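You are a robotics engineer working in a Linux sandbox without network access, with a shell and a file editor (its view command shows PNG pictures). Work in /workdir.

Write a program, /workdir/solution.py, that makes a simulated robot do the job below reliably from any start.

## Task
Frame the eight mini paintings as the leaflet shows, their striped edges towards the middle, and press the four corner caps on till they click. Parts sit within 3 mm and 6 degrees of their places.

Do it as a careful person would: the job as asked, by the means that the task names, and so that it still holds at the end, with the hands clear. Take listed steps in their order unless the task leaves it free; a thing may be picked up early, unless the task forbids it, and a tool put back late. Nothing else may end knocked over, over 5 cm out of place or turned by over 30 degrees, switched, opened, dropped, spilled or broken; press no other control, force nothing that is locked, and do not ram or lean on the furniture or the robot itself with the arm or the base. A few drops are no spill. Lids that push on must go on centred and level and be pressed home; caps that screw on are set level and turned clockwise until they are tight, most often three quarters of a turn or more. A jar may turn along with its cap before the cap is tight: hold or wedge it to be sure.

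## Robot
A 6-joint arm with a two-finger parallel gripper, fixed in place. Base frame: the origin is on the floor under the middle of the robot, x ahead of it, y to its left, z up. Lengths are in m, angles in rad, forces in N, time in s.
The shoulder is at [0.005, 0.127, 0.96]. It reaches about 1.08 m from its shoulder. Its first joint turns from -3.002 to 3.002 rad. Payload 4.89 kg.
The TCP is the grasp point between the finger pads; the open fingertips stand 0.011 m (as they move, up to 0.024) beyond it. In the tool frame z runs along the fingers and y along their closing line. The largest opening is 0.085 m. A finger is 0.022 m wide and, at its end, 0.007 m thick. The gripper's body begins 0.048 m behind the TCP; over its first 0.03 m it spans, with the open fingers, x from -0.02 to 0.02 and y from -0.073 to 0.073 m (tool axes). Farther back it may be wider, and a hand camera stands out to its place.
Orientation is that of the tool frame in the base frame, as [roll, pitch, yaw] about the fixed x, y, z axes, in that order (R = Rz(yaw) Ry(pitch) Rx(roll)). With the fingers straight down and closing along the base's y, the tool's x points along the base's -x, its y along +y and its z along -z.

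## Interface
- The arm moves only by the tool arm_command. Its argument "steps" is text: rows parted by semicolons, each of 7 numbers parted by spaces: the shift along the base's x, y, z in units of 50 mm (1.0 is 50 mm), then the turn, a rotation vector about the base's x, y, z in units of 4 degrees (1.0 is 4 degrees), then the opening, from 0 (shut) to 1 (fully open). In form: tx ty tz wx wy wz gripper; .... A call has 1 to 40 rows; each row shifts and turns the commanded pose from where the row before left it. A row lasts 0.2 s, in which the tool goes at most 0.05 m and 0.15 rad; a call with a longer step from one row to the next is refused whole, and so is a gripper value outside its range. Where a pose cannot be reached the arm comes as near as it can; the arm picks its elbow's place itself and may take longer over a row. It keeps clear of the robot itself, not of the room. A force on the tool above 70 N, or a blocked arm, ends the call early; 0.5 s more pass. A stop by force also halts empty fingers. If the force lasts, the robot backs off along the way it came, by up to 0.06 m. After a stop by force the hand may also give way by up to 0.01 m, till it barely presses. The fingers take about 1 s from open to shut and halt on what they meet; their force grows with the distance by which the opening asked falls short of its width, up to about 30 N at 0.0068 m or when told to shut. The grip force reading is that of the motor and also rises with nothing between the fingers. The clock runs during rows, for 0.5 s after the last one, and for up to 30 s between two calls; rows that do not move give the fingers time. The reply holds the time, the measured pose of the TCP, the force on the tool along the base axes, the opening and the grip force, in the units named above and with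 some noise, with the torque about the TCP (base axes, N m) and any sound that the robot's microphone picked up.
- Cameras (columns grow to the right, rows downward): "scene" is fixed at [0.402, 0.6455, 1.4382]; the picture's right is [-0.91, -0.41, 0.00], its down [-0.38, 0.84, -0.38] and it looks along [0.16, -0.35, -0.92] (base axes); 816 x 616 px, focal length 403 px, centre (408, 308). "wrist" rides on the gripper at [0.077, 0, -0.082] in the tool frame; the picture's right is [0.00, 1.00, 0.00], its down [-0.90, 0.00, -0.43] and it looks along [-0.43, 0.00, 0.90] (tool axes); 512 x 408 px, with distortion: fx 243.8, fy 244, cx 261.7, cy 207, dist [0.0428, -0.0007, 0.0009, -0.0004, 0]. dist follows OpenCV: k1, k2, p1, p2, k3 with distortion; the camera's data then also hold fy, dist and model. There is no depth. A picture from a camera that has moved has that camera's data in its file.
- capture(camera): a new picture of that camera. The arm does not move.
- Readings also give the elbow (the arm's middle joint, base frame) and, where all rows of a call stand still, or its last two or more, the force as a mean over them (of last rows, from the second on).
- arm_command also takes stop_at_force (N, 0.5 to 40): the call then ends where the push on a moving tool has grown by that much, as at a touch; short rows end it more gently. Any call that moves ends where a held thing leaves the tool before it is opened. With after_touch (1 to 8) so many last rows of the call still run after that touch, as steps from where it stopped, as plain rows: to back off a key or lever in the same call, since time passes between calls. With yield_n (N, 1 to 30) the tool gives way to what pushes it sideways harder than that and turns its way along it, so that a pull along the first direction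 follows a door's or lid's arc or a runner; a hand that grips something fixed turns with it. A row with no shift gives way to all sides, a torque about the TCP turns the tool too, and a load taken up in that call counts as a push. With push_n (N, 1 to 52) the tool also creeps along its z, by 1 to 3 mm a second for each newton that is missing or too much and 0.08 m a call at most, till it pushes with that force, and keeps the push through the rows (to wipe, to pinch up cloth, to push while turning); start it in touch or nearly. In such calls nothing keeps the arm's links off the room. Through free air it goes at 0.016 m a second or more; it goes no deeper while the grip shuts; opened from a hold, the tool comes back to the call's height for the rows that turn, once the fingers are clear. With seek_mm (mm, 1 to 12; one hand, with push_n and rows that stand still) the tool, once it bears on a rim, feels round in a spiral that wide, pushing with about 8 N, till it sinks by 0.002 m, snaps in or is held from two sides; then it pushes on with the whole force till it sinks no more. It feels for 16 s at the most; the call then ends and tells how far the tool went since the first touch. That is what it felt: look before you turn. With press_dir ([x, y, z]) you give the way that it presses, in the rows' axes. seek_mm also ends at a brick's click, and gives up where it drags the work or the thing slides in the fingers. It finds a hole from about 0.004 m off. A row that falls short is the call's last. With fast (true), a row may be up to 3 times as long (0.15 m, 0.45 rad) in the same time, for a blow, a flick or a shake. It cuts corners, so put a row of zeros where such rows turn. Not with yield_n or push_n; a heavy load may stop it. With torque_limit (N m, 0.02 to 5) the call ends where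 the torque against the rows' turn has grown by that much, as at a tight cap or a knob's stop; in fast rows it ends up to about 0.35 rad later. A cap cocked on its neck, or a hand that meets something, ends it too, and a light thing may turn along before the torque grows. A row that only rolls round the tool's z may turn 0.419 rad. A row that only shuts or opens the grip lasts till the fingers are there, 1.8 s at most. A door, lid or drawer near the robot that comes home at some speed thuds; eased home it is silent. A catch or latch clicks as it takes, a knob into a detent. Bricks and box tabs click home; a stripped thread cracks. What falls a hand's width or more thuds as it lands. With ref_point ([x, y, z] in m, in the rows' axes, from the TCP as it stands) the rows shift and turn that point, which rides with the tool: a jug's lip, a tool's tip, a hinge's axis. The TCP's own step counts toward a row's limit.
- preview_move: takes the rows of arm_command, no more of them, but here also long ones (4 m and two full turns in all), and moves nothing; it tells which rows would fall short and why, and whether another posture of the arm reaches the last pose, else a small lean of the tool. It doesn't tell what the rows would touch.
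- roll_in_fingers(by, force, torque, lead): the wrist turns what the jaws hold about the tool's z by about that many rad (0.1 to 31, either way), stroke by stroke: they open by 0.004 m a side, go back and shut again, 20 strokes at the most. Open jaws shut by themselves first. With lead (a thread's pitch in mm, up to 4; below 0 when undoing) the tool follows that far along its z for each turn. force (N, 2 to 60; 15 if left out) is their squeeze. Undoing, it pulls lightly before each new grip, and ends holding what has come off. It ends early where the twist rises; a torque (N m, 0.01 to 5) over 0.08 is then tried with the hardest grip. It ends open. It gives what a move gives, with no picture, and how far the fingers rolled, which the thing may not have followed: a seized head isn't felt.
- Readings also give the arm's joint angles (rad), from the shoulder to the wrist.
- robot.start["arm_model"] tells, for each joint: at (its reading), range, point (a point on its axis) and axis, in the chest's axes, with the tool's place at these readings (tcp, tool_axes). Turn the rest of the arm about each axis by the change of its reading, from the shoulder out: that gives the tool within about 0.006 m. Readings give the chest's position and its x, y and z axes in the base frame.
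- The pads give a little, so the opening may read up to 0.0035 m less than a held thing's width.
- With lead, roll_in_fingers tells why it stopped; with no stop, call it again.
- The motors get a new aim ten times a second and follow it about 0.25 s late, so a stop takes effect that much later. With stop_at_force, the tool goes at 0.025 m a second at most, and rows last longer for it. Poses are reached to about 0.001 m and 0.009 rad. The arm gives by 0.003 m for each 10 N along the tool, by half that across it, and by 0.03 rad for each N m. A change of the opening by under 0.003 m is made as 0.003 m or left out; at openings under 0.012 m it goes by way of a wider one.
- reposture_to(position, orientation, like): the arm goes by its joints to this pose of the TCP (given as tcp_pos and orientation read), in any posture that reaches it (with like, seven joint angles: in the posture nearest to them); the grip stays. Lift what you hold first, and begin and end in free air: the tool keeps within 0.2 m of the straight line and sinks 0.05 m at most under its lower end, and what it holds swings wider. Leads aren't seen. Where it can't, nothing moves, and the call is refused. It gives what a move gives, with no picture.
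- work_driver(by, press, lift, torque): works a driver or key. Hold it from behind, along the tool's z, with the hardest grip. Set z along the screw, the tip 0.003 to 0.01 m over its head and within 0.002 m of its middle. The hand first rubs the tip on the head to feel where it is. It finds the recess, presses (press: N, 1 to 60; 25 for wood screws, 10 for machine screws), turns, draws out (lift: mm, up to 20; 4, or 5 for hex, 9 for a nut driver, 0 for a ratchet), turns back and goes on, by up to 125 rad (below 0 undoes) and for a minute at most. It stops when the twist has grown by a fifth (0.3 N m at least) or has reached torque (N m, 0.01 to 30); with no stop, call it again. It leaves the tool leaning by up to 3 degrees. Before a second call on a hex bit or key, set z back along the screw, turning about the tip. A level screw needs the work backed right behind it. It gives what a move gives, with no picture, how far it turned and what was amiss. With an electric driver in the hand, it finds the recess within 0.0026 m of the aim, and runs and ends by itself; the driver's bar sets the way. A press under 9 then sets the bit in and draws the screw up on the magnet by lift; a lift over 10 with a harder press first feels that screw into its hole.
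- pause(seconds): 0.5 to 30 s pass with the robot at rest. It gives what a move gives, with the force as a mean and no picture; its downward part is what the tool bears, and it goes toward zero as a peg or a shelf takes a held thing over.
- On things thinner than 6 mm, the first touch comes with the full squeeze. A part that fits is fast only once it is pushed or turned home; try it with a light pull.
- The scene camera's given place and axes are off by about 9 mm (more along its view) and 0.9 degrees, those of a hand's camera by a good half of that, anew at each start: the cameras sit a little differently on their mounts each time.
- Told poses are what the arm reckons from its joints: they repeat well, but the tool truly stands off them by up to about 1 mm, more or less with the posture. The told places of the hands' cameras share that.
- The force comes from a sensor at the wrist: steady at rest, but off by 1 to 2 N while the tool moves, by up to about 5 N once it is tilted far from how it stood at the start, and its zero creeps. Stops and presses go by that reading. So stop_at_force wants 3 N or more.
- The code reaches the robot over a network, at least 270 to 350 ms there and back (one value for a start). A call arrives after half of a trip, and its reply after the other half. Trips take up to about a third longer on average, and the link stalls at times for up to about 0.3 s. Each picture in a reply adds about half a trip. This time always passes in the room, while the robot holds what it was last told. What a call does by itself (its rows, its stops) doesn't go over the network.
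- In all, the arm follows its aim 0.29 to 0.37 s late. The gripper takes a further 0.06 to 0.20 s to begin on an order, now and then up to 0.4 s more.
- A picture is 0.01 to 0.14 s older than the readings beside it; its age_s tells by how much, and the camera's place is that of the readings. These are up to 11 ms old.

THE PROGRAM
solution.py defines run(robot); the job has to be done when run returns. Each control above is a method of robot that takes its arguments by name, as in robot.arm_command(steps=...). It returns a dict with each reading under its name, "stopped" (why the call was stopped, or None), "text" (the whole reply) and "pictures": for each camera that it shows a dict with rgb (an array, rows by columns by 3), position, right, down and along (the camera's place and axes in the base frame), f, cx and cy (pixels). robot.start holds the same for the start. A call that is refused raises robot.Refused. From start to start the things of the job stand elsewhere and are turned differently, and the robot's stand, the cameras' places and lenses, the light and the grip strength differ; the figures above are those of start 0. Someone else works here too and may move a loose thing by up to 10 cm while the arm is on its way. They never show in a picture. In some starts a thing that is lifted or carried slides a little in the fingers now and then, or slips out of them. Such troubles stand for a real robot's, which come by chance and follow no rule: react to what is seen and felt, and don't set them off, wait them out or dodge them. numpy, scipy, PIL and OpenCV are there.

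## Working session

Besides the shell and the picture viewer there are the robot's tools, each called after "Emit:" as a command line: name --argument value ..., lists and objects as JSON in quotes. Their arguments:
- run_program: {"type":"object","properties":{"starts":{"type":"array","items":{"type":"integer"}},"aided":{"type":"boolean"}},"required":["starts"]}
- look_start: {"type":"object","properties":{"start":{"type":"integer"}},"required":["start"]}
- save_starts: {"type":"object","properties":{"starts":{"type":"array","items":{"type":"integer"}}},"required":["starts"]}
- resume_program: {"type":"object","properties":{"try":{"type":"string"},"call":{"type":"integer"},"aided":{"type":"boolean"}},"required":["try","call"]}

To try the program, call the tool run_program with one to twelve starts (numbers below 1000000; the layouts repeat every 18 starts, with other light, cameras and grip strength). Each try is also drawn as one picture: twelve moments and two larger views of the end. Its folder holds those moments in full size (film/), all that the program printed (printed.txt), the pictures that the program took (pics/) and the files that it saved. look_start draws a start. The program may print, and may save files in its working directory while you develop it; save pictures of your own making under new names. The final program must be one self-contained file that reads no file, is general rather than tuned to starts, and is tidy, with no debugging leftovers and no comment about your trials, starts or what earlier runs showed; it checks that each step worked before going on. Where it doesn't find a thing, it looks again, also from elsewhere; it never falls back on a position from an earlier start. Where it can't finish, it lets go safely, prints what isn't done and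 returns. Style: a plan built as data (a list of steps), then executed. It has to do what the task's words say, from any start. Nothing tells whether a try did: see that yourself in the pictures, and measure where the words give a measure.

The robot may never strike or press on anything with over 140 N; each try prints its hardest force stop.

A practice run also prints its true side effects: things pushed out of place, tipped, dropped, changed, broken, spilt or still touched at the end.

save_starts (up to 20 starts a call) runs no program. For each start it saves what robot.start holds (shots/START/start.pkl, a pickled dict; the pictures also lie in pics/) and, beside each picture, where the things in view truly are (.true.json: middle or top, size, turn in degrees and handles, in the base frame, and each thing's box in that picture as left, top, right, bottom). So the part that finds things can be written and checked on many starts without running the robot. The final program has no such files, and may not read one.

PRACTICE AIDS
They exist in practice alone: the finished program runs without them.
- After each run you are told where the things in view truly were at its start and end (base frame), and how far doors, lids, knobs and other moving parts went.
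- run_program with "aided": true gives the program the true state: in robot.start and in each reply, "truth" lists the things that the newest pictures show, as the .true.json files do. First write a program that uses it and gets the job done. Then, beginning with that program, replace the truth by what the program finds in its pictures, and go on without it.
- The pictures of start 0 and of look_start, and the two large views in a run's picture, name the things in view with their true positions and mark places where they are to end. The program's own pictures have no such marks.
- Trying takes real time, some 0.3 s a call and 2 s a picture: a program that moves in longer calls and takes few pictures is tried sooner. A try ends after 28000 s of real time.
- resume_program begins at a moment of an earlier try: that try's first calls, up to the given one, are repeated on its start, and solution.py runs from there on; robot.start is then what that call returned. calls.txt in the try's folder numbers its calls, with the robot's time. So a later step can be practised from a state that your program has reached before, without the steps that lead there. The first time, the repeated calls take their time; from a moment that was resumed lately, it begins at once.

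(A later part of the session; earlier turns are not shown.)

```bash
cd /workdir; cat src/10_geometry.py src/20_hand.py src/30_view.py src/35_map.py
```

```text
"""Frames eight mini paintings: paintings on the pads, rails on the pegs, caps pressed on.

Poses are 4 x 4 matrices in the base frame. Lengths are in metres, angles in degrees.
"""
from contextlib import suppress
from dataclasses import dataclass, field
from functools import cached_property
from itertools import product

import cv2
import numpy as np
from numpy.linalg import inv, norm
from scipy.spatial.transform import Rotation

MM = 0.001
UP = np.array([0.0, 0.0, 1.0])


class Trouble(Exception):
    """A step did not work out; the message says why, and a lost part was last at the given pose."""

    def __init__(self, message, lost_at=None):
        super().__init__(message)
        self.lost_at = lost_at


class Missing(Exception):
    """A thing was not found, even after looking again from elsewhere."""


# ---------------------------------------------------------------- geometry

def pose(axes=np.eye(3), place=(0, 0, 0)):
    matrix = np.eye(4)
    matrix[:3, :3], matrix[:3, 3] = axes, place
    return matrix


def shift(x=0.0, y=0.0, z=0.0):
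    return pose(place=(x, y, z))


def nudge(step):
    """The pose for a shift and a rotation vector (rad), six numbers in all."""
    return pose(cv2.Rodrigues(np.array(step[3:6], float))[0], step[:3])


def as_step(matrix):
    return np.r_[matrix[:3, 3], Rotation.from_matrix(matrix[:3, :3]).as_rotvec()]


def turn(axis, degrees):
    step = np.zeros(6)
    step[3 + "xyz".index(axis)] = np.radians(degrees)
    return nudge(step)


def apply(matrix, points):
    return np.asarray(points) @ matrix[:3, :3].T + matrix[:3, 3]


def unit(vector):
    return vector / np.maximum(norm(vector, axis=-1, keepdims=True), 1e-12)


def heading(vector):
    return np.degrees(np.arctan2(vector[1], vector[0]))


def angle_between(a, b):
    return np.degrees(np.arccos(np.clip(unit(a) @ unit(b), -1, 1)))


def wrap(degrees, period=360):
    return (degrees + period / 2) % period - period / 2


def level(place, yaw):
    return shift(*place) @ turn("z", yaw)


def box(xs, ys, zs):
    """Corners of a box whose limits are given in millimetres."""
    return np.array(list(product(xs, ys, zs)), float) * MM


def rings(profile, count=16):
    """Corners of a round body from (radius, height) pairs in millimetres."""
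    angles = np.arange(count) * 2 * np.pi / count
    return np.array([(r * np.cos(a), r * np.sin(a), z) for r, z in profile for a in angles]) * MM


# ---------------------------------------------------------------- the robot's shape and reach

WIDEST = 0.085
DOWN = turn("y", 180)
FIRST_AXIS = np.array([0.06, 0.0, 0.96])
HAND_LENGTH, WRIST_LENGTH, WRIST_OFFSET = 0.242, 0.100, 0.134
SHORTEST_STRETCH, LONGEST_STRETCH, WIDEST_ROLL = 0.17, 0.806, 170


def tip_depth(opening):
    """How far the fingertips stand beyond the TCP."""
    return np.interp(opening, np.linspace(0, WIDEST, 6), [24.0, 24.2, 23.2, 20.6, 16.9, 10.8]) * MM


def hand_outline(opening):
    """Convex solids, in the tool frame, that cover what the wrist camera sees of the hand."""
    half, tip = opening / 2 / MM, tip_depth(opening) / MM
    knuckle = box((-17, 17), (half + 3, half + 24), (tip - 64, tip - 50))
    finger = [box((-11, 11), (half, half + 7.5), (tip - 38, tip)),
              np.vstack([box((-8, 8), (half + 4, half + 14), (tip - 5,)),
                         box((-13, 13), (half + 1, half + 21), (tip - 52, tip - 40))]),
              np.vstack([knuckle, box((-18, 18), (14, 66), (-90, -72))])]
    return finger + [s * [1, -1, 1] for s in finger] + [box((-30, 32), (-38, 38), (-85, -64))]


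def finger_probes(opening):
    """Points on the ends of the fingers, in the tool frame."""
    half, tip = opening / 2 / MM, tip_depth(opening) / MM
    finger = np.vstack([box((-11, 0, 11), (half + 1, half + 7), (tip,)),
                        box((-8, 0, 8), (half + 14,), (tip - 6,))])
    return np.vstack([finger, finger * [1, -1, 1]])


BODY_PROBES = np.vstack([box((-20, 20), (-73, -40, 40, 73), (-48, -78)),
                         box((60, 96), (-22, 0, 22), (-73, -100)),
                         rings([(45, -95), (50, -140), (55, -190), (60, -242)], 8)])


def wrist_axes(place, along):
    """The axes of the fourth and fifth joint for a tool at this place that points this way."""
    outer = place - HAND_LENGTH * along - FIRST_AXIS
    bearing = np.arctan2(outer[1], outer[0]) - np.arcsin(min(WRIST_OFFSET / np.hypot(*outer[:2]), 1))
    sin, cos = np.sin(bearing), np.cos(bearing)
    fifth = np.array([-along[2] * cos, -along[2] * sin, along[0] * cos + along[1] * sin])
    return np.array([-sin, cos, 0.0]), fifth / norm(fifth)


def roll_of(tool):
    """The angle of the last joint."""
    fifth = wrist_axes(tool[:3, 3], tool[:3, 2])[1]
    return np.degrees(np.arctan2(fifth @ tool[:3, 1], -fifth @ tool[:3, 0]))


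def tool_at(place, along, roll):
    fifth = wrist_axes(place, along)[1]
    return pose(np.column_stack([-fifth, np.cross(fifth, along), along]), place) @ turn("z", roll)


def wrist_joints(tool):
    """The middles of the wrist's joints, from the hand towards the elbow."""
    fourth, fifth = wrist_axes(tool[:3, 3], tool[:3, 2])
    return tool[:3, 3] - np.cumsum([HAND_LENGTH * tool[:3, 2], WRIST_LENGTH * fifth, WRIST_OFFSET * fourth], 0)


def reachable(tool):
    stretch = norm(wrist_joints(tool)[2] - FIRST_AXIS)
    return SHORTEST_STRETCH < stretch < LONGEST_STRETCH and abs(roll_of(tool)) < WIDEST_ROLL


def body_probes(tool):
    """Points on the gripper's body, the camera and the underside of the wrist."""
    return np.vstack([apply(tool, BODY_PROBES), wrist_joints(tool) - 0.08 * UP])


def between(start, end, share):
    """A pose on a way on which the last joint turns evenly and the arm is never overstretched."""
    place, along, roll = (a + share * (b - a) for a, b in zip(*((t[:3, 3], t[:3, 2], roll_of(t)) for t in (start, end))))
    tool = tool_at(place, unit(along), roll)
    arm = wrist_joints(tool)[2] - FIRST_AXIS
    excess = norm(arm) - np.clip(norm(arm), SHORTEST_STRETCH, LONGEST_STRETCH + 0.004)
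    return shift(*-excess * unit(arm * [1, 1, 0])) @ tool


# ---------------------------------------------------------------- pictures

# Hue from, hue to, saturation from, saturation to; after balancing on the black board.
COLOURS = {
    "blue": (212, 240, 0.3, 1), "teal": (165, 195, 0.25, 1), "green": (90, 130, 0.25, 1),
    "yellow": (46, 68, 0.45, 1), "purple": (258, 290, 0.2, 1), "pink": (295, 343, 0.09, 1),
    "red": (347, 369, 0.35, 1), "orange": (24, 40, 0.5, 1), "navy": (205, 250, 0.16, 1),
    "rail": (12, 30, 0.2, 0.6), "copper": (10, 29, 0.45, 1), "wood": (30, 48, 0.22, 0.5),
    "grey": (0, 360, 0, 0.17),
}
PAINTS = ("blue", "teal", "green", "yellow", "purple", "pink", "red", "orange")
PART_COLOURS = PAINTS + ("navy", "rail", "copper")


@dataclass
class Eye:
    """What is known of a camera beyond its own data."""
    fix: np.ndarray = field(default_factory=lambda: np.eye(4))
    mount: np.ndarray = None
    zoom: float = 1.0
    balance: np.ndarray = field(default_factory=lambda: np.ones(3, np.float32))


@dataclass
class Gaze:
    """How to look at a place: from how far, and at what angles from the tool's z the camera has it."""
    distance: float
    ahead: float = 12
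    aside: float = 0
    yaw: float = 0
    bank: float = 0


def sample(image, pixels, mode=cv2.INTER_LINEAR):
    grid = np.clip(pixels, -9, 9999).astype(np.float32).reshape(-1, pixels.shape[-2], 2)
    values = cv2.remap(image, grid, None, mode, borderMode=cv2.BORDER_REPLICATE)
    return values.reshape(pixels.shape[:-1] + image.shape[2:])


class View:
    """One picture with its camera."""

    def __init__(self, picture, eye, opening=None):
        axes = np.column_stack([picture["right"], picture["down"], picture["along"]])
        self.told = pose(Rotation.from_matrix(axes).as_matrix(), picture["position"])
        self.eye, self.opening, self.masks = eye, opening, {}
        self.rgb = cv2.GaussianBlur(np.asarray(picture["rgb"], np.float32), (0, 0), 0.7)
        self.shape = self.rgb.shape[:2]
        self.focal = np.array([picture["f"], picture.get("fy", picture["f"])])
        self.centre = np.array([picture["cx"], picture["cy"]]) - 0.5
        self.lens = np.array(picture.get("dist", np.zeros(5)), float)

    @property
    def camera(self):
        return self.told @ self.eye.fix

    @property
    def tool(self):
        return self.told @ inv(self.eye.mount)

    def distort(self, flat):
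        k1, k2, p1, p2, k3 = self.lens
        x, y = flat[..., 0], flat[..., 1]
        r = np.minimum(x * x + y * y, 6.0)
        gain = 1 + r * (k1 + r * (k2 + r * k3))
        return np.stack([x * gain + 2 * p1 * x * y + p2 * (r + 2 * x * x),
                         y * gain + 2 * p2 * x * y + p1 * (r + 2 * y * y)], -1)

    def flatten(self, points):
        camera = self.camera
        local = (np.asarray(points) - camera[:3, 3]) @ camera[:3, :3]
        return local[..., :2] / np.maximum(local[..., 2:], 0.01)

    def project(self, points):
        return self.distort(self.flatten(points)) * self.focal * self.eye.zoom + self.centre

    def rays(self, pixels):
        goal = (np.asarray(pixels, float) - self.centre) / (self.focal * self.eye.zoom)
        flat = goal.copy()
        for _ in range(8):
            flat += goal - self.distort(flat)
        return np.concatenate([flat, np.ones_like(flat[..., :1])], -1) @ self.camera[:3, :3].T

    def ground(self, pixels, height):
        """Where the pixels' rays meet a level plane."""
        rays, origin = self.rays(pixels), self.camera[:3, 3]
        return origin + rays * (height - origin[2]) / np.minimum(rays[..., 2:], -0.05)

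    def cover(self, solids, grow=0):
        """Mask of the pixels that these convex solids cover."""
        mask = np.zeros(self.shape, np.uint8)
        for corners in solids:
            pixels = np.round(np.clip(self.project(corners), -4000, 4000) * 16).astype(np.int32)
            cv2.fillConvexPoly(mask, cv2.convexHull(pixels), 1, shift=4)
        if grow:
            kernel = np.ones((2 * abs(grow) + 1,) * 2, np.uint8)
            mask = (cv2.dilate if grow > 0 else cv2.erode)(mask, kernel)
        return mask

    def open_area(self, margin):
        """Mask of the pixels that the hand does not hide."""
        mask = np.zeros(self.shape, np.uint8)
        mask[5:-3, 3:-3] = 1
        if self.opening is not None:
            tool = self.tool
            mask[self.cover([apply(tool, s) for s in hand_outline(self.opening)], margin) > 0] = 0
        return mask

    @cached_property
    def clear(self):
        return self.open_area(2)

    @cached_property
    def hsv(self):
        balanced = np.minimum(self.rgb * self.eye.balance, 252 * self.eye.balance.min())
        return cv2.cvtColor(balanced / 255, cv2.COLOR_RGB2HSV)

    @cached_property
    def redness(self):
        return self.rgb @ (self.eye.balance * np.float32([1, -1.15, 0]))

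    def shows(self, *colours):
        """An image that is 1 where the picture has one of these colours and 0 elsewhere."""
        if colours not in self.masks:
            hue, saturation = self.hsv[..., 0], self.hsv[..., 1]
            mask = np.zeros(self.shape, bool)
            for first, last, palest, richest in (COLOURS[name] for name in colours):
                mask |= ((hue - first) % 360 <= last - first) & (saturation >= palest) & (saturation <= richest)
            self.masks[colours] = cv2.GaussianBlur((mask * self.clear).astype(np.float32), (0, 0), 0.8)
        return self.masks[colours]

    def read(self, image, points):
        return sample(image, self.project(points))

    def sees(self, points):
        return sample(self.clear, self.project(points), cv2.INTER_NEAREST) > 0


# ---------------------------------------------------------------- fitting outlines

@dataclass
class Edges:
    """Points on a model's edges, their normals in a picture and where the picture has them."""
    view: View
    points: np.ndarray
    normals: np.ndarray
    found: np.ndarray = None
    sought: int = 0

    def only(self, keep):
        return Edges(self.view, self.points[keep], self.normals[keep])

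    def misses(self, at):
        return ((self.view.project(apply(at, self.points)) - self.found) * self.normals).sum(1)


def along_lines(view, at, starts, ends, spacing):
    """Edge points on model lines; the normals point to the left of each line in the picture."""
    a, b = view.project(apply(at, starts)), view.project(apply(at, ends))
    lengths = np.minimum(norm(b - a, axis=1), 800) + 1e-9
    total = np.cumsum(lengths)
    marks = np.arange(min(spacing, total[-1]) / 2, total[-1], spacing)
    line = np.searchsorted(total, marks)
    ways = (ends - starts)[line]
    points = ends[line] - ways * ((total[line] - marks) / lengths[line])[:, None]
    tangents = unit(view.project(apply(at, points + ways * 1e-3)) - view.project(apply(at, points)))
    return Edges(view, points, tangents[:, ::-1] * [1, -1])


def outline(view, at, solids, spacing=3.0):
    """Edge points on the outline of convex solids that together make one thing."""
    hulls = []
    for corners in solids:
        pixels = (view.flatten(apply(at, corners)) * view.focal).astype(np.float32)
        order = cv2.convexHull(pixels, returnPoints=False)[:, 0]
        hulls.append((corners[order], pixels[order]))
    pieces = []
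    for corners, own in hulls:
        edges = along_lines(view, at, corners, np.roll(corners, -1, 0), spacing)
        beside = view.flatten(apply(at, edges.points)) * view.focal + edges.normals / 2
        keep = np.ones(len(beside), bool)
        for _, other in hulls:
            if other is not own:
                side = (np.roll(other, -1, 0) - other)[:, ::-1] * [1, -1]
                keep &= (((beside[:, None] - other) * side).sum(2) > 0).any(1)
        pieces.append(edges.only(keep))
    return joined(pieces)


def box_edges(view, at, corners, spacing=3.0):
    """Edge points on every edge of a box that faces the camera."""
    eye = apply(inv(at), view.camera[:3, 3])
    facing = (eye - corners) * (corners - corners.mean(0)) > 0
    pairs = np.array([(k, k + bit) for axis, bit in enumerate((4, 2, 1)) for k in range(8)
                      if not k & bit and np.delete(facing[k], axis).any()])
    return along_lines(view, at, corners[pairs[:, 0]], corners[pairs[:, 1]], spacing)


def joined(pieces):
    return Edges(pieces[0].view, np.vstack([e.points for e in pieces]),
                 np.vstack([e.normals for e in pieces]))


def within(edges, at, mask):
    if not len(edges.points):
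        return edges
    return edges.only(sample(mask, edges.view.project(apply(at, edges.points)), cv2.INTER_NEAREST) > 0)


def search(edges, at, image, reach, least):
    """Finds each edge along its normal: a fall in a grey image, any change in a colour one."""
    if not len(edges.points):
        return Edges(edges.view, edges.points, edges.normals, np.zeros((0, 2)))
    pixels = edges.view.project(apply(at, edges.points))
    offsets = np.arange(-reach - 1, reach + 1.01, 0.5)
    lines = pixels[:, None] + offsets[:, None] * edges.normals[:, None]
    aside = edges.normals[:, None, ::-1] * [1, -1]
    profile = sum(sample(image, lines + k * aside, cv2.INTER_CUBIC) for k in (-1, 0, 1)) / 3
    fall = profile[:, :-2] - profile[:, 2:]
    fall = norm(fall, axis=2) if fall.ndim == 3 else fall
    before, here, after = fall[:, :-2], fall[:, 1:-1], fall[:, 2:]
    offsets = offsets[2:-2]
    merit = here * ((here >= before) & (here >= after) & (here > least))
    best = np.argmax(merit * np.exp(-0.5 * (offsets / reach) ** 2), 1)
    pick = np.arange(len(best)), best
    bend = np.minimum(before[pick] - 2 * here[pick] + after[pick], -1e-9)
    offset = offsets[best] + 0.25 * (before[pick] - after[pick]) / bend
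    found, keep = pixels + offset[:, None] * edges.normals, merit[pick] > 0
    return Edges(edges.view, edges.points[keep], edges.normals[keep], found[keep], len(keep))


def agreement(seen, at):
    """About the share of the edge points sought that the pictures have within a pixel."""
    return sum(np.exp(-0.5 * edges.misses(at) ** 2).sum() for edges in seen) / max(sum(e.sought for e in seen), 12)


def minimise(misses, start, spread, scale, rounds=3):
    """Robust Gauss-Newton steps; spread is how far each unknown may lie from zero."""
    x, spread = np.array(start, float), np.array(spread, float)
    free = np.flatnonzero(spread)
    for _ in range(rounds):
        base = misses(x)
        slopes = np.column_stack([(misses(x + 1e-5 * np.eye(len(x))[k]) - base) / 1e-5 for k in free])
        step = np.zeros(len(free))
        for _ in range(4):
            weighted = slopes.T / (1 + ((base + slopes @ step) / scale) ** 2)
            step = -np.linalg.solve(weighted @ slopes + np.diag(spread[free] ** -2.0),
                                    weighted @ base + x[free] / spread[free] ** 2)
        x[free] += step
    return x


def fit(find_edges, guess, spread, reaches):
    """Moves a pose till the edges that find_edges(pose, reach) gives lie on the model."""
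    x = np.zeros(6)
    for reach in reaches:
        seen = find_edges(guess @ nudge(x), reach)

        def misses(step):
            at = guess @ nudge(step)
            return np.concatenate([edges.misses(at) for edges in seen])

        x = minimise(misses, x, spread, 0.1 + reach / 4, 2)
    return guess @ nudge(x)


# ---------------------------------------------------------------- the table from above

class Map:
    """Pictures laid onto a level grid round a place; its rows run along x."""

    def __init__(self, views, middle, half, cell=0.002):
        self.views, self.middle, self.half, self.cell = views, middle, half, cell
        xs, ys = (m + np.arange(-h, h + cell / 2, cell) for m, h in zip(middle, half))
        self.points = np.stack(np.meshgrid(xs, ys, [middle[2]], indexing="ij"), -1)[:, :, 0]
        self.pixels = [view.project(self.points) for view in views]
        self.weights = [sample(view.clear, pixels, cv2.INTER_NEAREST)
                        * unit(self.points - view.camera[:3, 3])[..., 2] ** 4
                        for view, pixels in zip(views, self.pixels)]

    def raised(self, height):
        return Map(self.views, self.middle + height * UP, self.half, self.cell)

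    def blend(self, image_of):
        total = sum(sample(image_of(view), pixels) * weight
                    for view, pixels, weight in zip(self.views, self.pixels, self.weights))
        return (total / (sum(self.weights) + 1e-30)).astype(np.float32)

    def shows(self, *colours, without=(), instead=0.0):
        """The share of the pictures that have these colours; some solids are painted over."""
        return self.blend(lambda view: np.where(view.cover(without, 2), np.float32(instead), view.shows(*colours)))

    def stencil(self, half, yaw=0):
        """The x and y, in millimetres, of a square of cells in a frame that is turned by yaw."""
        span = np.arange(-int(half / self.cell), int(half / self.cell) + 1) * self.cell / MM
        local = np.stack(np.meshgrid(span, span, indexing="ij"), -1) @ turn("z", yaw)[:2, :2]
        return local[..., 0], local[..., 1]

    def cells(self, points):
        return ((points[..., :2] - self.points[0, 0, :2]) / self.cell)[..., ::-1]

    def read(self, layer, points):
        return sample(layer, self.cells(points))

    def peaks(self, scores, yaws, least, apart):
        """Poses where the score, given for each yaw, is higher than all round; the best first."""
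        best, found = np.max(scores, 0), []
        while best.max() > least and len(found) < 8:
            cell = np.unravel_index(best.argmax(), best.shape)
            found.append(level(self.points[cell], yaws[np.argmax([score[cell] for score in scores])]))
            best[(abs(apply(inv(found[-1]), self.points))[..., :2] < apart).all(2)] = -np.inf
        return found


def mean_over(layer, inside, around, penalty):
    """For each cell, the layer's mean over one stencil less a multiple of that over another."""
    kernel = inside / inside.sum() - penalty * around / around.sum()
    return cv2.filter2D(layer, -1, kernel.astype(np.float32), borderType=cv2.BORDER_CONSTANT)


def crossing(origins, rays):
    """The point nearest to several rays, and how far the worst of them passes by it."""
    across = [np.eye(3) - np.outer(ray, ray) for ray in unit(np.array(rays))]
    point = np.linalg.lstsq(sum(across), sum(a @ o for a, o in zip(across, origins)), rcond=None)[0]
    return point, max(norm(a @ (point - o)) for a, o in zip(across, origins))
```

```bash
cd /workdir; cat src/45_parts.py src/47_board.py
```

```text
# ---------------------------------------------------------------- the loose parts
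# A part's frame lies in its middle, with z up as it sits in the finished picture frame.

LEVEL = [0.005] * 3 + [0, 0, 0.1]
LOOSE = [0.005] * 3 + [0.1] * 3


@dataclass
class Fit:
    """A pose and the share of the model's edges that the pictures bear out."""
    at: np.ndarray
    share: float


def best_fit(fits, favourite=None, bonus=0.04):
    best = max(fits, key=lambda f: f.share)
    return favourite if favourite and favourite.share + bonus > best.share else best


class Kind:
    """What the parts of one kind look like and how they are handled."""
    name: str
    size: np.ndarray
    solids: list            # convex pieces of the part
    colours: tuple
    turns: tuple            # turns about its z that leave it the same
    offsets: dict           # how far from its middle it may be gripped, with the cost of each
    spare_offsets = {}      # further ones, good enough to move it into the open
    bite: float             # how far below its top the fingertips go
    carry: float            # how far above the mat it is carried
    entry: float            # how far above its seat it meets the pad or the pegs
    guided = 0.0068         # from this far above its seat it slides home by itself
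    top_edges = np.zeros((0, 2, 3))     # the two ends of each edge that stands out once it is fitted
    tipping = "y", 75       # the tool axis and the angle by which it is tipped onto another face

    def placed(self, at):
        return [apply(at, solid) for solid in self.solids]

    def probes(self):
        x, y, z = self.size / 2 / MM
        return box(np.linspace(-x, x, int(x / 12) + 2), np.linspace(-y, y, int(y / 12) + 2), (-z, z))

    def facing(self, at):
        """The tool's yaw for close-up pictures."""
        return heading(at[:3, 3] - FIRST_AXIS)

    def right_way(self, views, at):
        """Whether the part at a pose has the right face up, where its outline does not tell."""
        return True

    def fitted(self, views, guess, spread, reaches, hidden=()):
        masks = [view.clear * (1 - view.cover(hidden, 1)) for view in views]

        def edges(at, reach):
            return [e for view, mask in zip(views, masks) for e in self.edges(view, at, reach, mask)]

        at = fit(edges, guess, spread, reaches)
        return Fit(at, agreement(edges(at, 2), at))

    def levelled(self, views, rough):
        """The rough pose moved to the height at which the pictures agree best on the part's colour."""
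        def accord(at):
            area = Map(views, at[:3, 3], [min(self.size[0], 0.04) + 0.012] * 2)
            share = area.shows(*self.colours)
            return (share ** 2).sum() / (share.sum() + 1) - 0.5 * abs(at[2, 3] - rough[2, 3])

        sight = rough[:3, 3] - np.mean([view.camera[:3, 3] for view in views], 0)
        return max((shift(*sight / sight[2] * rise * MM) @ rough for rise in range(-12, 46, 3)), key=accord)


class Painting(Kind):
    """Its stripes run along the edge at -x."""
    size = np.array([51, 51, 16]) * MM
    solids = [box((-25.4, 25.4), (-25.4, 25.4), (-8, 8))]
    top_edges = box((-14, 25.4), (-25.4, 25.4), (8,))[[[0, 2], [2, 3], [3, 1]]]
    turns, offsets = (0,), {0: 0, -0.012: 3, 0.012: 3}
    bite, carry, entry = 0.013, 0.04, 0.0105
    gazes = Gaze(0.19, ahead=2, aside=-22), Gaze(0.19, ahead=8, aside=20), Gaze(0.19, ahead=27, aside=-8)

    def __init__(self, colour):
        self.colours, self.name = (colour,), f"{colour} painting"

    def spot(self, area, without):
        radius = np.hypot(*area.stencil(0.056))
        paint = area.shows(*self.colours, without=without)
        return area.peaks([mean_over(paint, np.maximum(27 - radius, 0), abs(radius - 48) < 7, 1.0)], [0], 0.25, 0.05)

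    def stripe_match(self, view, poses):
        """From 0 to 2.5: how well the picture has the colour field, white line and navy band at each pose."""
        def read(image, xs):
            points = box(xs, np.linspace(-23, 23, 9), (8,))
            return view.read(image, points @ poses[:, :3, :3].transpose(0, 2, 1) + poses[:, None, :3, 3])

        pale = view.rgb.min(2)
        copper, white, navy = (read(pale, [x]) for x in (-10, -14, -20))
        line = np.clip((white - np.maximum(copper, navy)) / (white + 10), -0.1, 0.25).mean(1) * 4
        paint = read(view.shows(*self.colours), np.linspace(-4, 23, 6)).mean(1)
        return line + paint + read(view.shows("navy", "grey"), (-19, -23)).mean(1) / 2

    def right_way(self, views, at):
        return max(self.stripe_match(view, at[None])[0] for view in views) > 1.5

    def edges(self, view, at, reach, mask):
        return [search(within(box_edges(view, at, self.solids[0]), at, mask), at, view.rgb, reach, 5)]

    def guesses(self, views, rough):
        """Level poses to start from: face up if the stripes show, else face down or on edge."""
        shifts = np.array([shift(x * MM, y * MM, -0.005) for x in range(-19, 6, 2) for y in range(-12, 13, 3)])
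        poses = np.vstack([level(rough[:3, 3], yaw) @ shifts for yaw in range(0, 360, 6)])
        match = np.array([self.stripe_match(view, poses) for view in views])
        clearest, best = np.unravel_index(match.argmax(), match.shape)
        if match.max() < 1.7:
            return [level(rough[:3, 3] - 0.006 * UP, yaw) @ turn("y", 180) for yaw in range(0, 90, 18)] + \
                   [level(rough[:3, 3], yaw) @ turn("y", 90) for yaw in range(0, 180, 15)]
        sight = unit((poses[best] - views[clearest].camera)[:3, 3])
        poses = np.array([shift(*sight * depth * MM) @ poses[best] @ shift(y=y * MM)
                          for depth in range(-16, 17, 2) for y in range(-4, 5)])
        best = poses[sum(self.stripe_match(view, poses) for view in views).argmax()]
        return [shift(z=z) @ best for z in (0, -0.004, 0.004)]

    def colour_at(self, views, at):
        """The paint at a pose, judged by its richest pixels, since glare pales and shifts it."""
        def amount(colour):
            return sum((view.shows(colour) * view.hsv[..., 1] ** 3)[view.cover([painted], -1) > 0].sum() for view in views)

        painted = apply(at, box((-6, 25), (-25, 25), (-8, 8)))
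        return max(PAINTS + ("wood", "rail"), key=amount)

    def measure(self, views, rough):
        flat = best_fit(self.fitted(views, guess, [*LEVEL[:3], *0.1 * abs(guess[2, :3]).round()], (6, 4, 3, 2, 2))
                        for guess in self.guesses(views, rough))
        found = flat if flat.share > 0.88 else best_fit(
            [self.fitted(views, flat.at @ turn("z", way) @ turn("x", 13) @ turn("z", -way), LOOSE, (4, 3, 2, 2))
             for way in range(0, 360, 45)], flat)
        poses = np.array([found.at @ turn("x", a) @ turn("z", b) for a in (0, 180) for b in range(0, 360, 90)])
        facing = np.array([poses[:, :3, 2] @ unit((view.camera - found.at)[:3, 3]) for view in views])
        match = (np.array([self.stripe_match(view, poses) for view in views]) * (facing > 0.15)).max(0)
        at = poses[match.argmax() if match.max() > 1.6 else facing.max(0).argmin()]
        return Fit(at, found.share * (self.colour_at(views, at) in self.colours))


class Rail(Kind):
    """It runs along x and ends in two tongues of half its height, each with a hole."""
    colours, turns, tipping = ("rail",), (0, 180), ("x", 52)
    bite, carry = 0.016, 0.055

    def __init__(self, name, length, tongue, offsets, spare_offsets):
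        self.name, self.size, self.tongue = name, np.array([length, 20, 20]) * MM, tongue
        self.offsets, self.spare_offsets = offsets, spare_offsets
        self.end, self.entry = length / 2, (18 - tongue[0]) * MM
        self.solids = [box((-self.end, self.end), (-10, 10), tongue),
                       box((20.5 - self.end, self.end - 20.5), (-10, 10), (-tongue[1], -tongue[0]))]
        self.top_edges = box((22 - self.end, self.end - 22), (-10, 10), (10,))[[[0, 2], [1, 3]]]
        distance = 0.15 + length * MM / 4
        self.gazes = Gaze(distance, ahead=-6), Gaze(distance, ahead=13), Gaze(distance + 0.01, ahead=30)

    def facing(self, at):
        outward = super().facing(at)
        return outward + wrap(heading(at[:3, 0]) + 90 - outward, 180)

    def spot(self, area, without):
        brown, yaws, scores = area.shows("rail", without=without), range(-90, 90, 3), []
        for yaw in yaws:
            x, y = map(abs, area.stencil(self.end * MM + 0.03, yaw))
            inside = np.clip(self.end + 2 - x, 0, 4) * np.clip(14 - y, 0, 8)
            around = (x < self.end) * (abs(y - 23) < 4) + 6 * (abs(x - self.end - 9) < 6) * (y < 10)
            scores.append(mean_over(brown, inside, around, 1.0))
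        return area.peaks(scores, yaws, 0.4, (self.size[0] - 0.02, 0.018))

    def edges(self, view, at, reach, mask):
        rim = within(outline(view, at, self.solids, 2.0), at, mask)
        ends = abs(rim.points[:, 0]) > (self.end - 28) * MM
        found = [search(rim.only(ends | (np.arange(len(ends)) % 6 == 0)), at, view.rgb, reach, 4)]
        eye = apply(inv(at), view.camera[:3, 3])
        for side, (face, radius, outward) in product((1, -1), zip(self.tongue, (4.8, 3.3), (-1, 1))):
            hole = rings([(radius, face)]) + (side * (self.end - 10) * MM, 0, 0)
            if outward * unit(eye - hole[0])[2] > 0.3:
                ring = within(outline(view, at, [hole], 1.0), at, mask)
                found.append(search(ring, at, -view.rgb[..., 0], reach, 3))
        return found

    def measure(self, views, rough):
        flat = best_fit(self.fitted(views, rough @ shift(x), LEVEL, (7, 4, 3, 2, 2)) for x in (0, -0.008, 0.008))
        if flat.share > 0.88:
            return flat
        return best_fit([self.fitted(views, flat.at @ turn("x", roll), LOOSE, (8, 5, 3, 2, 2))
                         for roll in range(0, 360, 30)], flat)


class Cap(Kind):
    """A copper cylinder with a shallow dome on top and a hole below."""
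    name, colours, turns = "corner cap", ("copper",), range(0, 360, 15)
    size = np.array([17, 17, 15]) * MM
    solids = [rings([(8.45, -7.5), (8.45, 5.6), (7.4, 6.7), (4, 7.5)], 24)]
    offsets = {0: 0, -0.004: 2, 0.004: 2, -0.008: 4, 0.008: 4}
    bite, carry, entry, guided = 0.0125, 0.028, 0.008, 0.0042
    gazes = Gaze(0.17, ahead=0, aside=-22), Gaze(0.17, ahead=8, aside=24), Gaze(0.18, ahead=30, aside=-4)

    def spot(self, area, without):
        radius = np.hypot(*area.stencil(0.026))
        copper = area.shows("copper", without=without)
        return area.peaks([mean_over(copper, np.clip(11 - radius, 0, 4), abs(radius - 19) < 4, 2.5)], [0], 0.2, 0.014)

    def edges(self, view, at, reach, mask):
        return [search(within(outline(view, at, self.solids, 1.5), at, mask), at, view.redness, reach, 4)]

    def hole_contrast(self, views, at):
        """How much darker than its rim the middle of the lower end is, where a picture has that end."""
        contrasts = []
        for view in views:
            if at[:3, 2] @ unit((at - view.camera)[:3, 3]) > 0.35:
                hole, rim = (np.median(view.read(view.rgb, apply(at, rings([(r, -7.5)])))[:, 0]) for r in (1.6, 6.3))
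                contrasts.append(1 - hole / (rim + 1))
        return np.median(contrasts) - 0.2 if contrasts else 0.0

    def measure(self, views, rough):
        fits = [self.fitted(views, rough, [0.005] * 3 + [0] * 3, (6, 4, 3, 2))]
        fits += [self.fitted(views, fits[0].at @ turn("z", yaw) @ turn("y", 90), [0.005] * 3 + [0.3, 0, 0], (4, 3, 2, 2))
                 for yaw in range(0, 180, 30)]
        found = best_fit(fits)
        if found.share < 0.8:
            found = best_fit([self.fitted(views, f.at, [0.005] * 3 + [0.5, 0.5, 0], (3, 3, 2, 2)) for f in fits],
                             found, 0.1)
        ends = [self.fitted(views, found.at @ turn("x", a), [0.005] * 3 + [0] * 3, (2, 2)) for a in (0, 180)]
        return max(ends, key=lambda f: f.share + self.hole_contrast(views, f.at))


LONG_RAIL = Rail("long rail", 320, (-10, 0), {-0.063: 0, -0.08: 6}, {0: 0, -0.125: 5})
SHORT_RAIL = Rail("short rail", 188, (0, 10), {0: 0, -0.025: 3, -0.05: 8}, {0.04: 8, -0.065: 6})
CAP = Cap()


# ---------------------------------------------------------------- the backing board
# Its frame lies in the middle of its underside, x away from the robot and y to the left.

MAT_HEIGHT, MAT_THICKNESS = 0.75, 0.009
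BOARD_TOP, RAIL_TOP, PEG_TOP = 0.018, 0.038, 0.046
PITCH, PEG_X, PEG_Y = 0.066, 0.084, 0.150
LANE_X, LANE_Y = 0.145, 0.215
PAD_PLACES = [(row * PITCH, column * PITCH, 0) for row in (0.5, -0.5) for column in (1.5, 0.5, -0.5, -1.5)]
PEG_PLACES = [(a * PEG_X, b * PEG_Y, 0) for a in (1, -1) for b in (1, -1)]
PLATE = box((-94, 94), (-160, 160), (0, 18))
PADS = [np.vstack([box((-15, 15), (-15, 15), (18, 24)), box((-12.7, 12.7), (-12.7, 12.7), (28.2,))]) + place
        for place in PAD_PLACES]


def peg(place, foot):
    return rings([(3, foot / MM), (3, 44.5), (2.3, 46)]) + place


def spot_board(view, height):
    """The board's rough pose from its eight bright squares on black, or None."""
    area = Map([view], (0.62, 0.25, height + 0.028), (0.5, 0.8), cell=0.005)
    bright = area.blend(lambda v: np.minimum(v.rgb.max(2) + np.ptp(v.rgb, axis=2), 220))
    yaws, scores = range(-90, 90, 3), []
    for yaw in yaws:
        local = np.stack(area.stencil(0.16, yaw), -1) * MM
        from_pad = abs(local[:, :, None] - np.array(PAD_PLACES)[:, :2]).max(3).min(2)
        pads, gaps = from_pad < 0.014, (from_pad > 0.028) & (abs(local) < (0.072, 0.138)).all(2)
        mean, square = (mean_over(layer, pads | gaps, gaps, 0) for layer in (bright, bright ** 2))
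        scores.append(mean_over(bright, pads, gaps, 1) / np.sqrt(np.maximum(square - mean ** 2, 100)) / 2)
    return next((shift(z=-0.028) @ at for at in area.peaks(scores, yaws, 0.68, 0.3)), None)


def one_pad_off(at):
    """A rough pose and its neighbours, which look the same where a picture has only part of the board."""
    return [at @ shift(y=k * PITCH) for k in (0, 1, -1)]


@dataclass(eq=False)
class Seat:
    """Where on the board a part belongs."""
    name: str
    kind: Kind
    at: np.ndarray


class Board:
    """The board and the parts that have been put on it."""

    def __init__(self, at):
        self.at, self.filled = at, []

    def parts(self, colours=None):
        return [solid for seat in self.filled if colours in (None, seat.kind.colours)
                for solid in seat.kind.placed(self.at @ seat.at)]

    def lookalikes(self, kind):
        """The fitted parts that could be taken for a loose one of this kind."""
        return self.parts(None if kind is CAP else kind.colours)

    def holds(self, kind, at):
        return any(seat.kind is kind and norm((self.at @ seat.at - at)[:3, 3]) < 0.008 for seat in self.filled)

    def approach(self, seat, start):
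        """Places by which a part comes near its seat, ending where the camera has the pad or the pegs in view.

        A cap goes round the outside, since it could not be got out of the gaps between the paintings.
        """
        (x, y, _), goal = apply(inv(self.at), start), seat.at[:3, 3]
        lane = np.sign(goal[1]) * LANE_Y
        way = [(LANE_X, -lane, goal[2]), (LANE_X, lane, goal[2]), (goal[0], lane, goal[2])]
        if isinstance(seat.kind, Rail):
            way = [goal - 0.025 * unit(goal * [1, 1, 0])]
        elif seat.kind is not CAP or self.lies_under(start, 0.01):
            way = [goal]
        elif y / lane > 0.8:
            way = way[2:]
        elif x > LANE_X:
            way = way[1:]
        return apply(self.at, np.array(way) * [1, 1, 0])

    def lies_under(self, points, margin):
        return (abs(apply(inv(self.at), points)) < PLATE.max(0) + margin)[..., :2].all(-1)

    def skyline(self, points):
        """How high the board with its parts and pegs stands at or near each point."""
        x, y, _ = abs(apply(inv(self.at), points)).T
        tops = [solid[:, 2].max() - self.at[2, 3] for solid in self.parts()] + [PADS[0][:, 2].max()]
        return np.where(np.hypot(x - PEG_X, y - PEG_Y) < 0.025, max(PEG_TOP, *tops),
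                        self.lies_under(points, 0.02) * min(max(tops), RAIL_TOP))

    def top_at(self, place):
        """The height up to which parts cover a place on the board."""
        solids = [apply(inv(self.at), solid) for solid in self.parts()]
        return max([BOARD_TOP] + [s[:, 2].max() for s in solids if (s.min(0) < place)[:2].all()
                                  and (s.max(0) > place)[:2].all()])

    def solids(self):
        return [apply(self.at, s) for s in [PLATE, *PADS, *(peg(p, BOARD_TOP) for p in PEG_PLACES)]] + self.parts()

    def edge_finder(self, view, hidden=(), margin=4):
        """A function that finds the edges of the bare pads, the pegs, the parts' tops and the rim for a pose."""
        free = view.open_area(margin) * (1 - view.cover([*hidden, *self.parts(CAP.colours)], margin))
        bare = free * (1 - view.cover(self.parts(), 2))
        pads = [pad for pad, place in zip(PADS, PAD_PLACES) if self.top_at(place) == BOARD_TOP]
        pegs = [peg(place, self.top_at(place)) for place in PEG_PLACES if self.top_at(place) < PEG_TOP]
        rails = [apply(s.at, solid) for s in self.filled if isinstance(s.kind, Rail) for solid in s.kind.solids]
        lines = np.array([line for seat in self.filled for line in apply(seat.at, seat.kind.top_edges)])
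        red = view.rgb[..., 0].copy()

        def edges(at, reach):
            found = [search(within(outline(view, at, [pad]), at, bare), at, red, reach, 5) for pad in pads]
            found += [search(within(outline(view, at, [p], 1.5), at, free), at, red, min(reach, 5), 5) for p in pegs]
            rims = [outline(view, at, [PLATE * [0.997, 0.998, 1]] + rails, 8.0)]
            if len(lines):
                rims.append(along_lines(view, at, lines[:, 0], lines[:, 1], 6.0))
            return found + [search(within(joined(rims), at, free), at, view.rgb, reach, 4)]

        return edges

    def fitted(self, views, guess, hidden=(), reaches=(4, 3, 2, 2)):
        """The board's pose; edges that would be lost by a shift along x or along y count twice in its share."""
        finders = [self.edge_finder(view, hidden) for view in views]

        def edges(at, reach):
            return [found for finder in finders for found in finder(at, reach)]

        at = fit(edges, guess, [0.003, 0.003, 0, 0, 0, 0.02], reaches)
        here, *beside = (agreement(edges(p, 2), p) for p in (at, at @ shift(x=0.007), at @ shift(y=0.007)))
        return Fit(at, 2 * here - max(beside))

    def calibrate(self, views):
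        """Finds the wrist camera's true seat together with the board's pose; tells whether that worked."""
        eye, guess, seen = views[0].eye, self.at, []
        for view in views:
            finder, rough = self.edge_finder(view, margin=25), spot_board(view, guess[2, 3])
            nearby = [] if rough is None else [at for at in one_pad_off(rough) if norm((at - guess)[:3, 3]) < 0.03]
            rough = (nearby + [guess])[0]
            seen += finder(fit(finder, rough, [0.02] * 3 + [0.03] * 3, (10, 8, 5, 3)), 2)

        def misses(x):
            eye.fix, eye.zoom, self.at = nudge(x[:6]), 1 + x[12], guess @ nudge(x[6:12])
            return np.concatenate([edges.misses(self.at) for edges in seen])

        spread = [0.02] * 3 + [0.03] * 3 + [0.1] * 3 + [0, 0, 0.2, 0.001]
        best = minimise(misses, minimise(misses, np.zeros(13), spread, 20.0), spread, 0.5)
        return np.sum(abs(misses(best)) < 1.0) > 0.6 * sum(edges.sought for edges in seen)

    def balance_colours(self, views):
        """Sets the camera's white balance so that the bare board is neutral."""
        spots = apply(self.at, [(x, y, BOARD_TOP) for x in (-0.072, 0.072) for y in np.arange(-0.1, 0.1, 0.002)])
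        black = np.vstack([view.read(view.rgb, spots)[view.sees(spots)] for view in views])
        views[0].eye.balance = np.median(black.mean(1, keepdims=True) / (black + 1e-3), 0).astype(np.float32)
```

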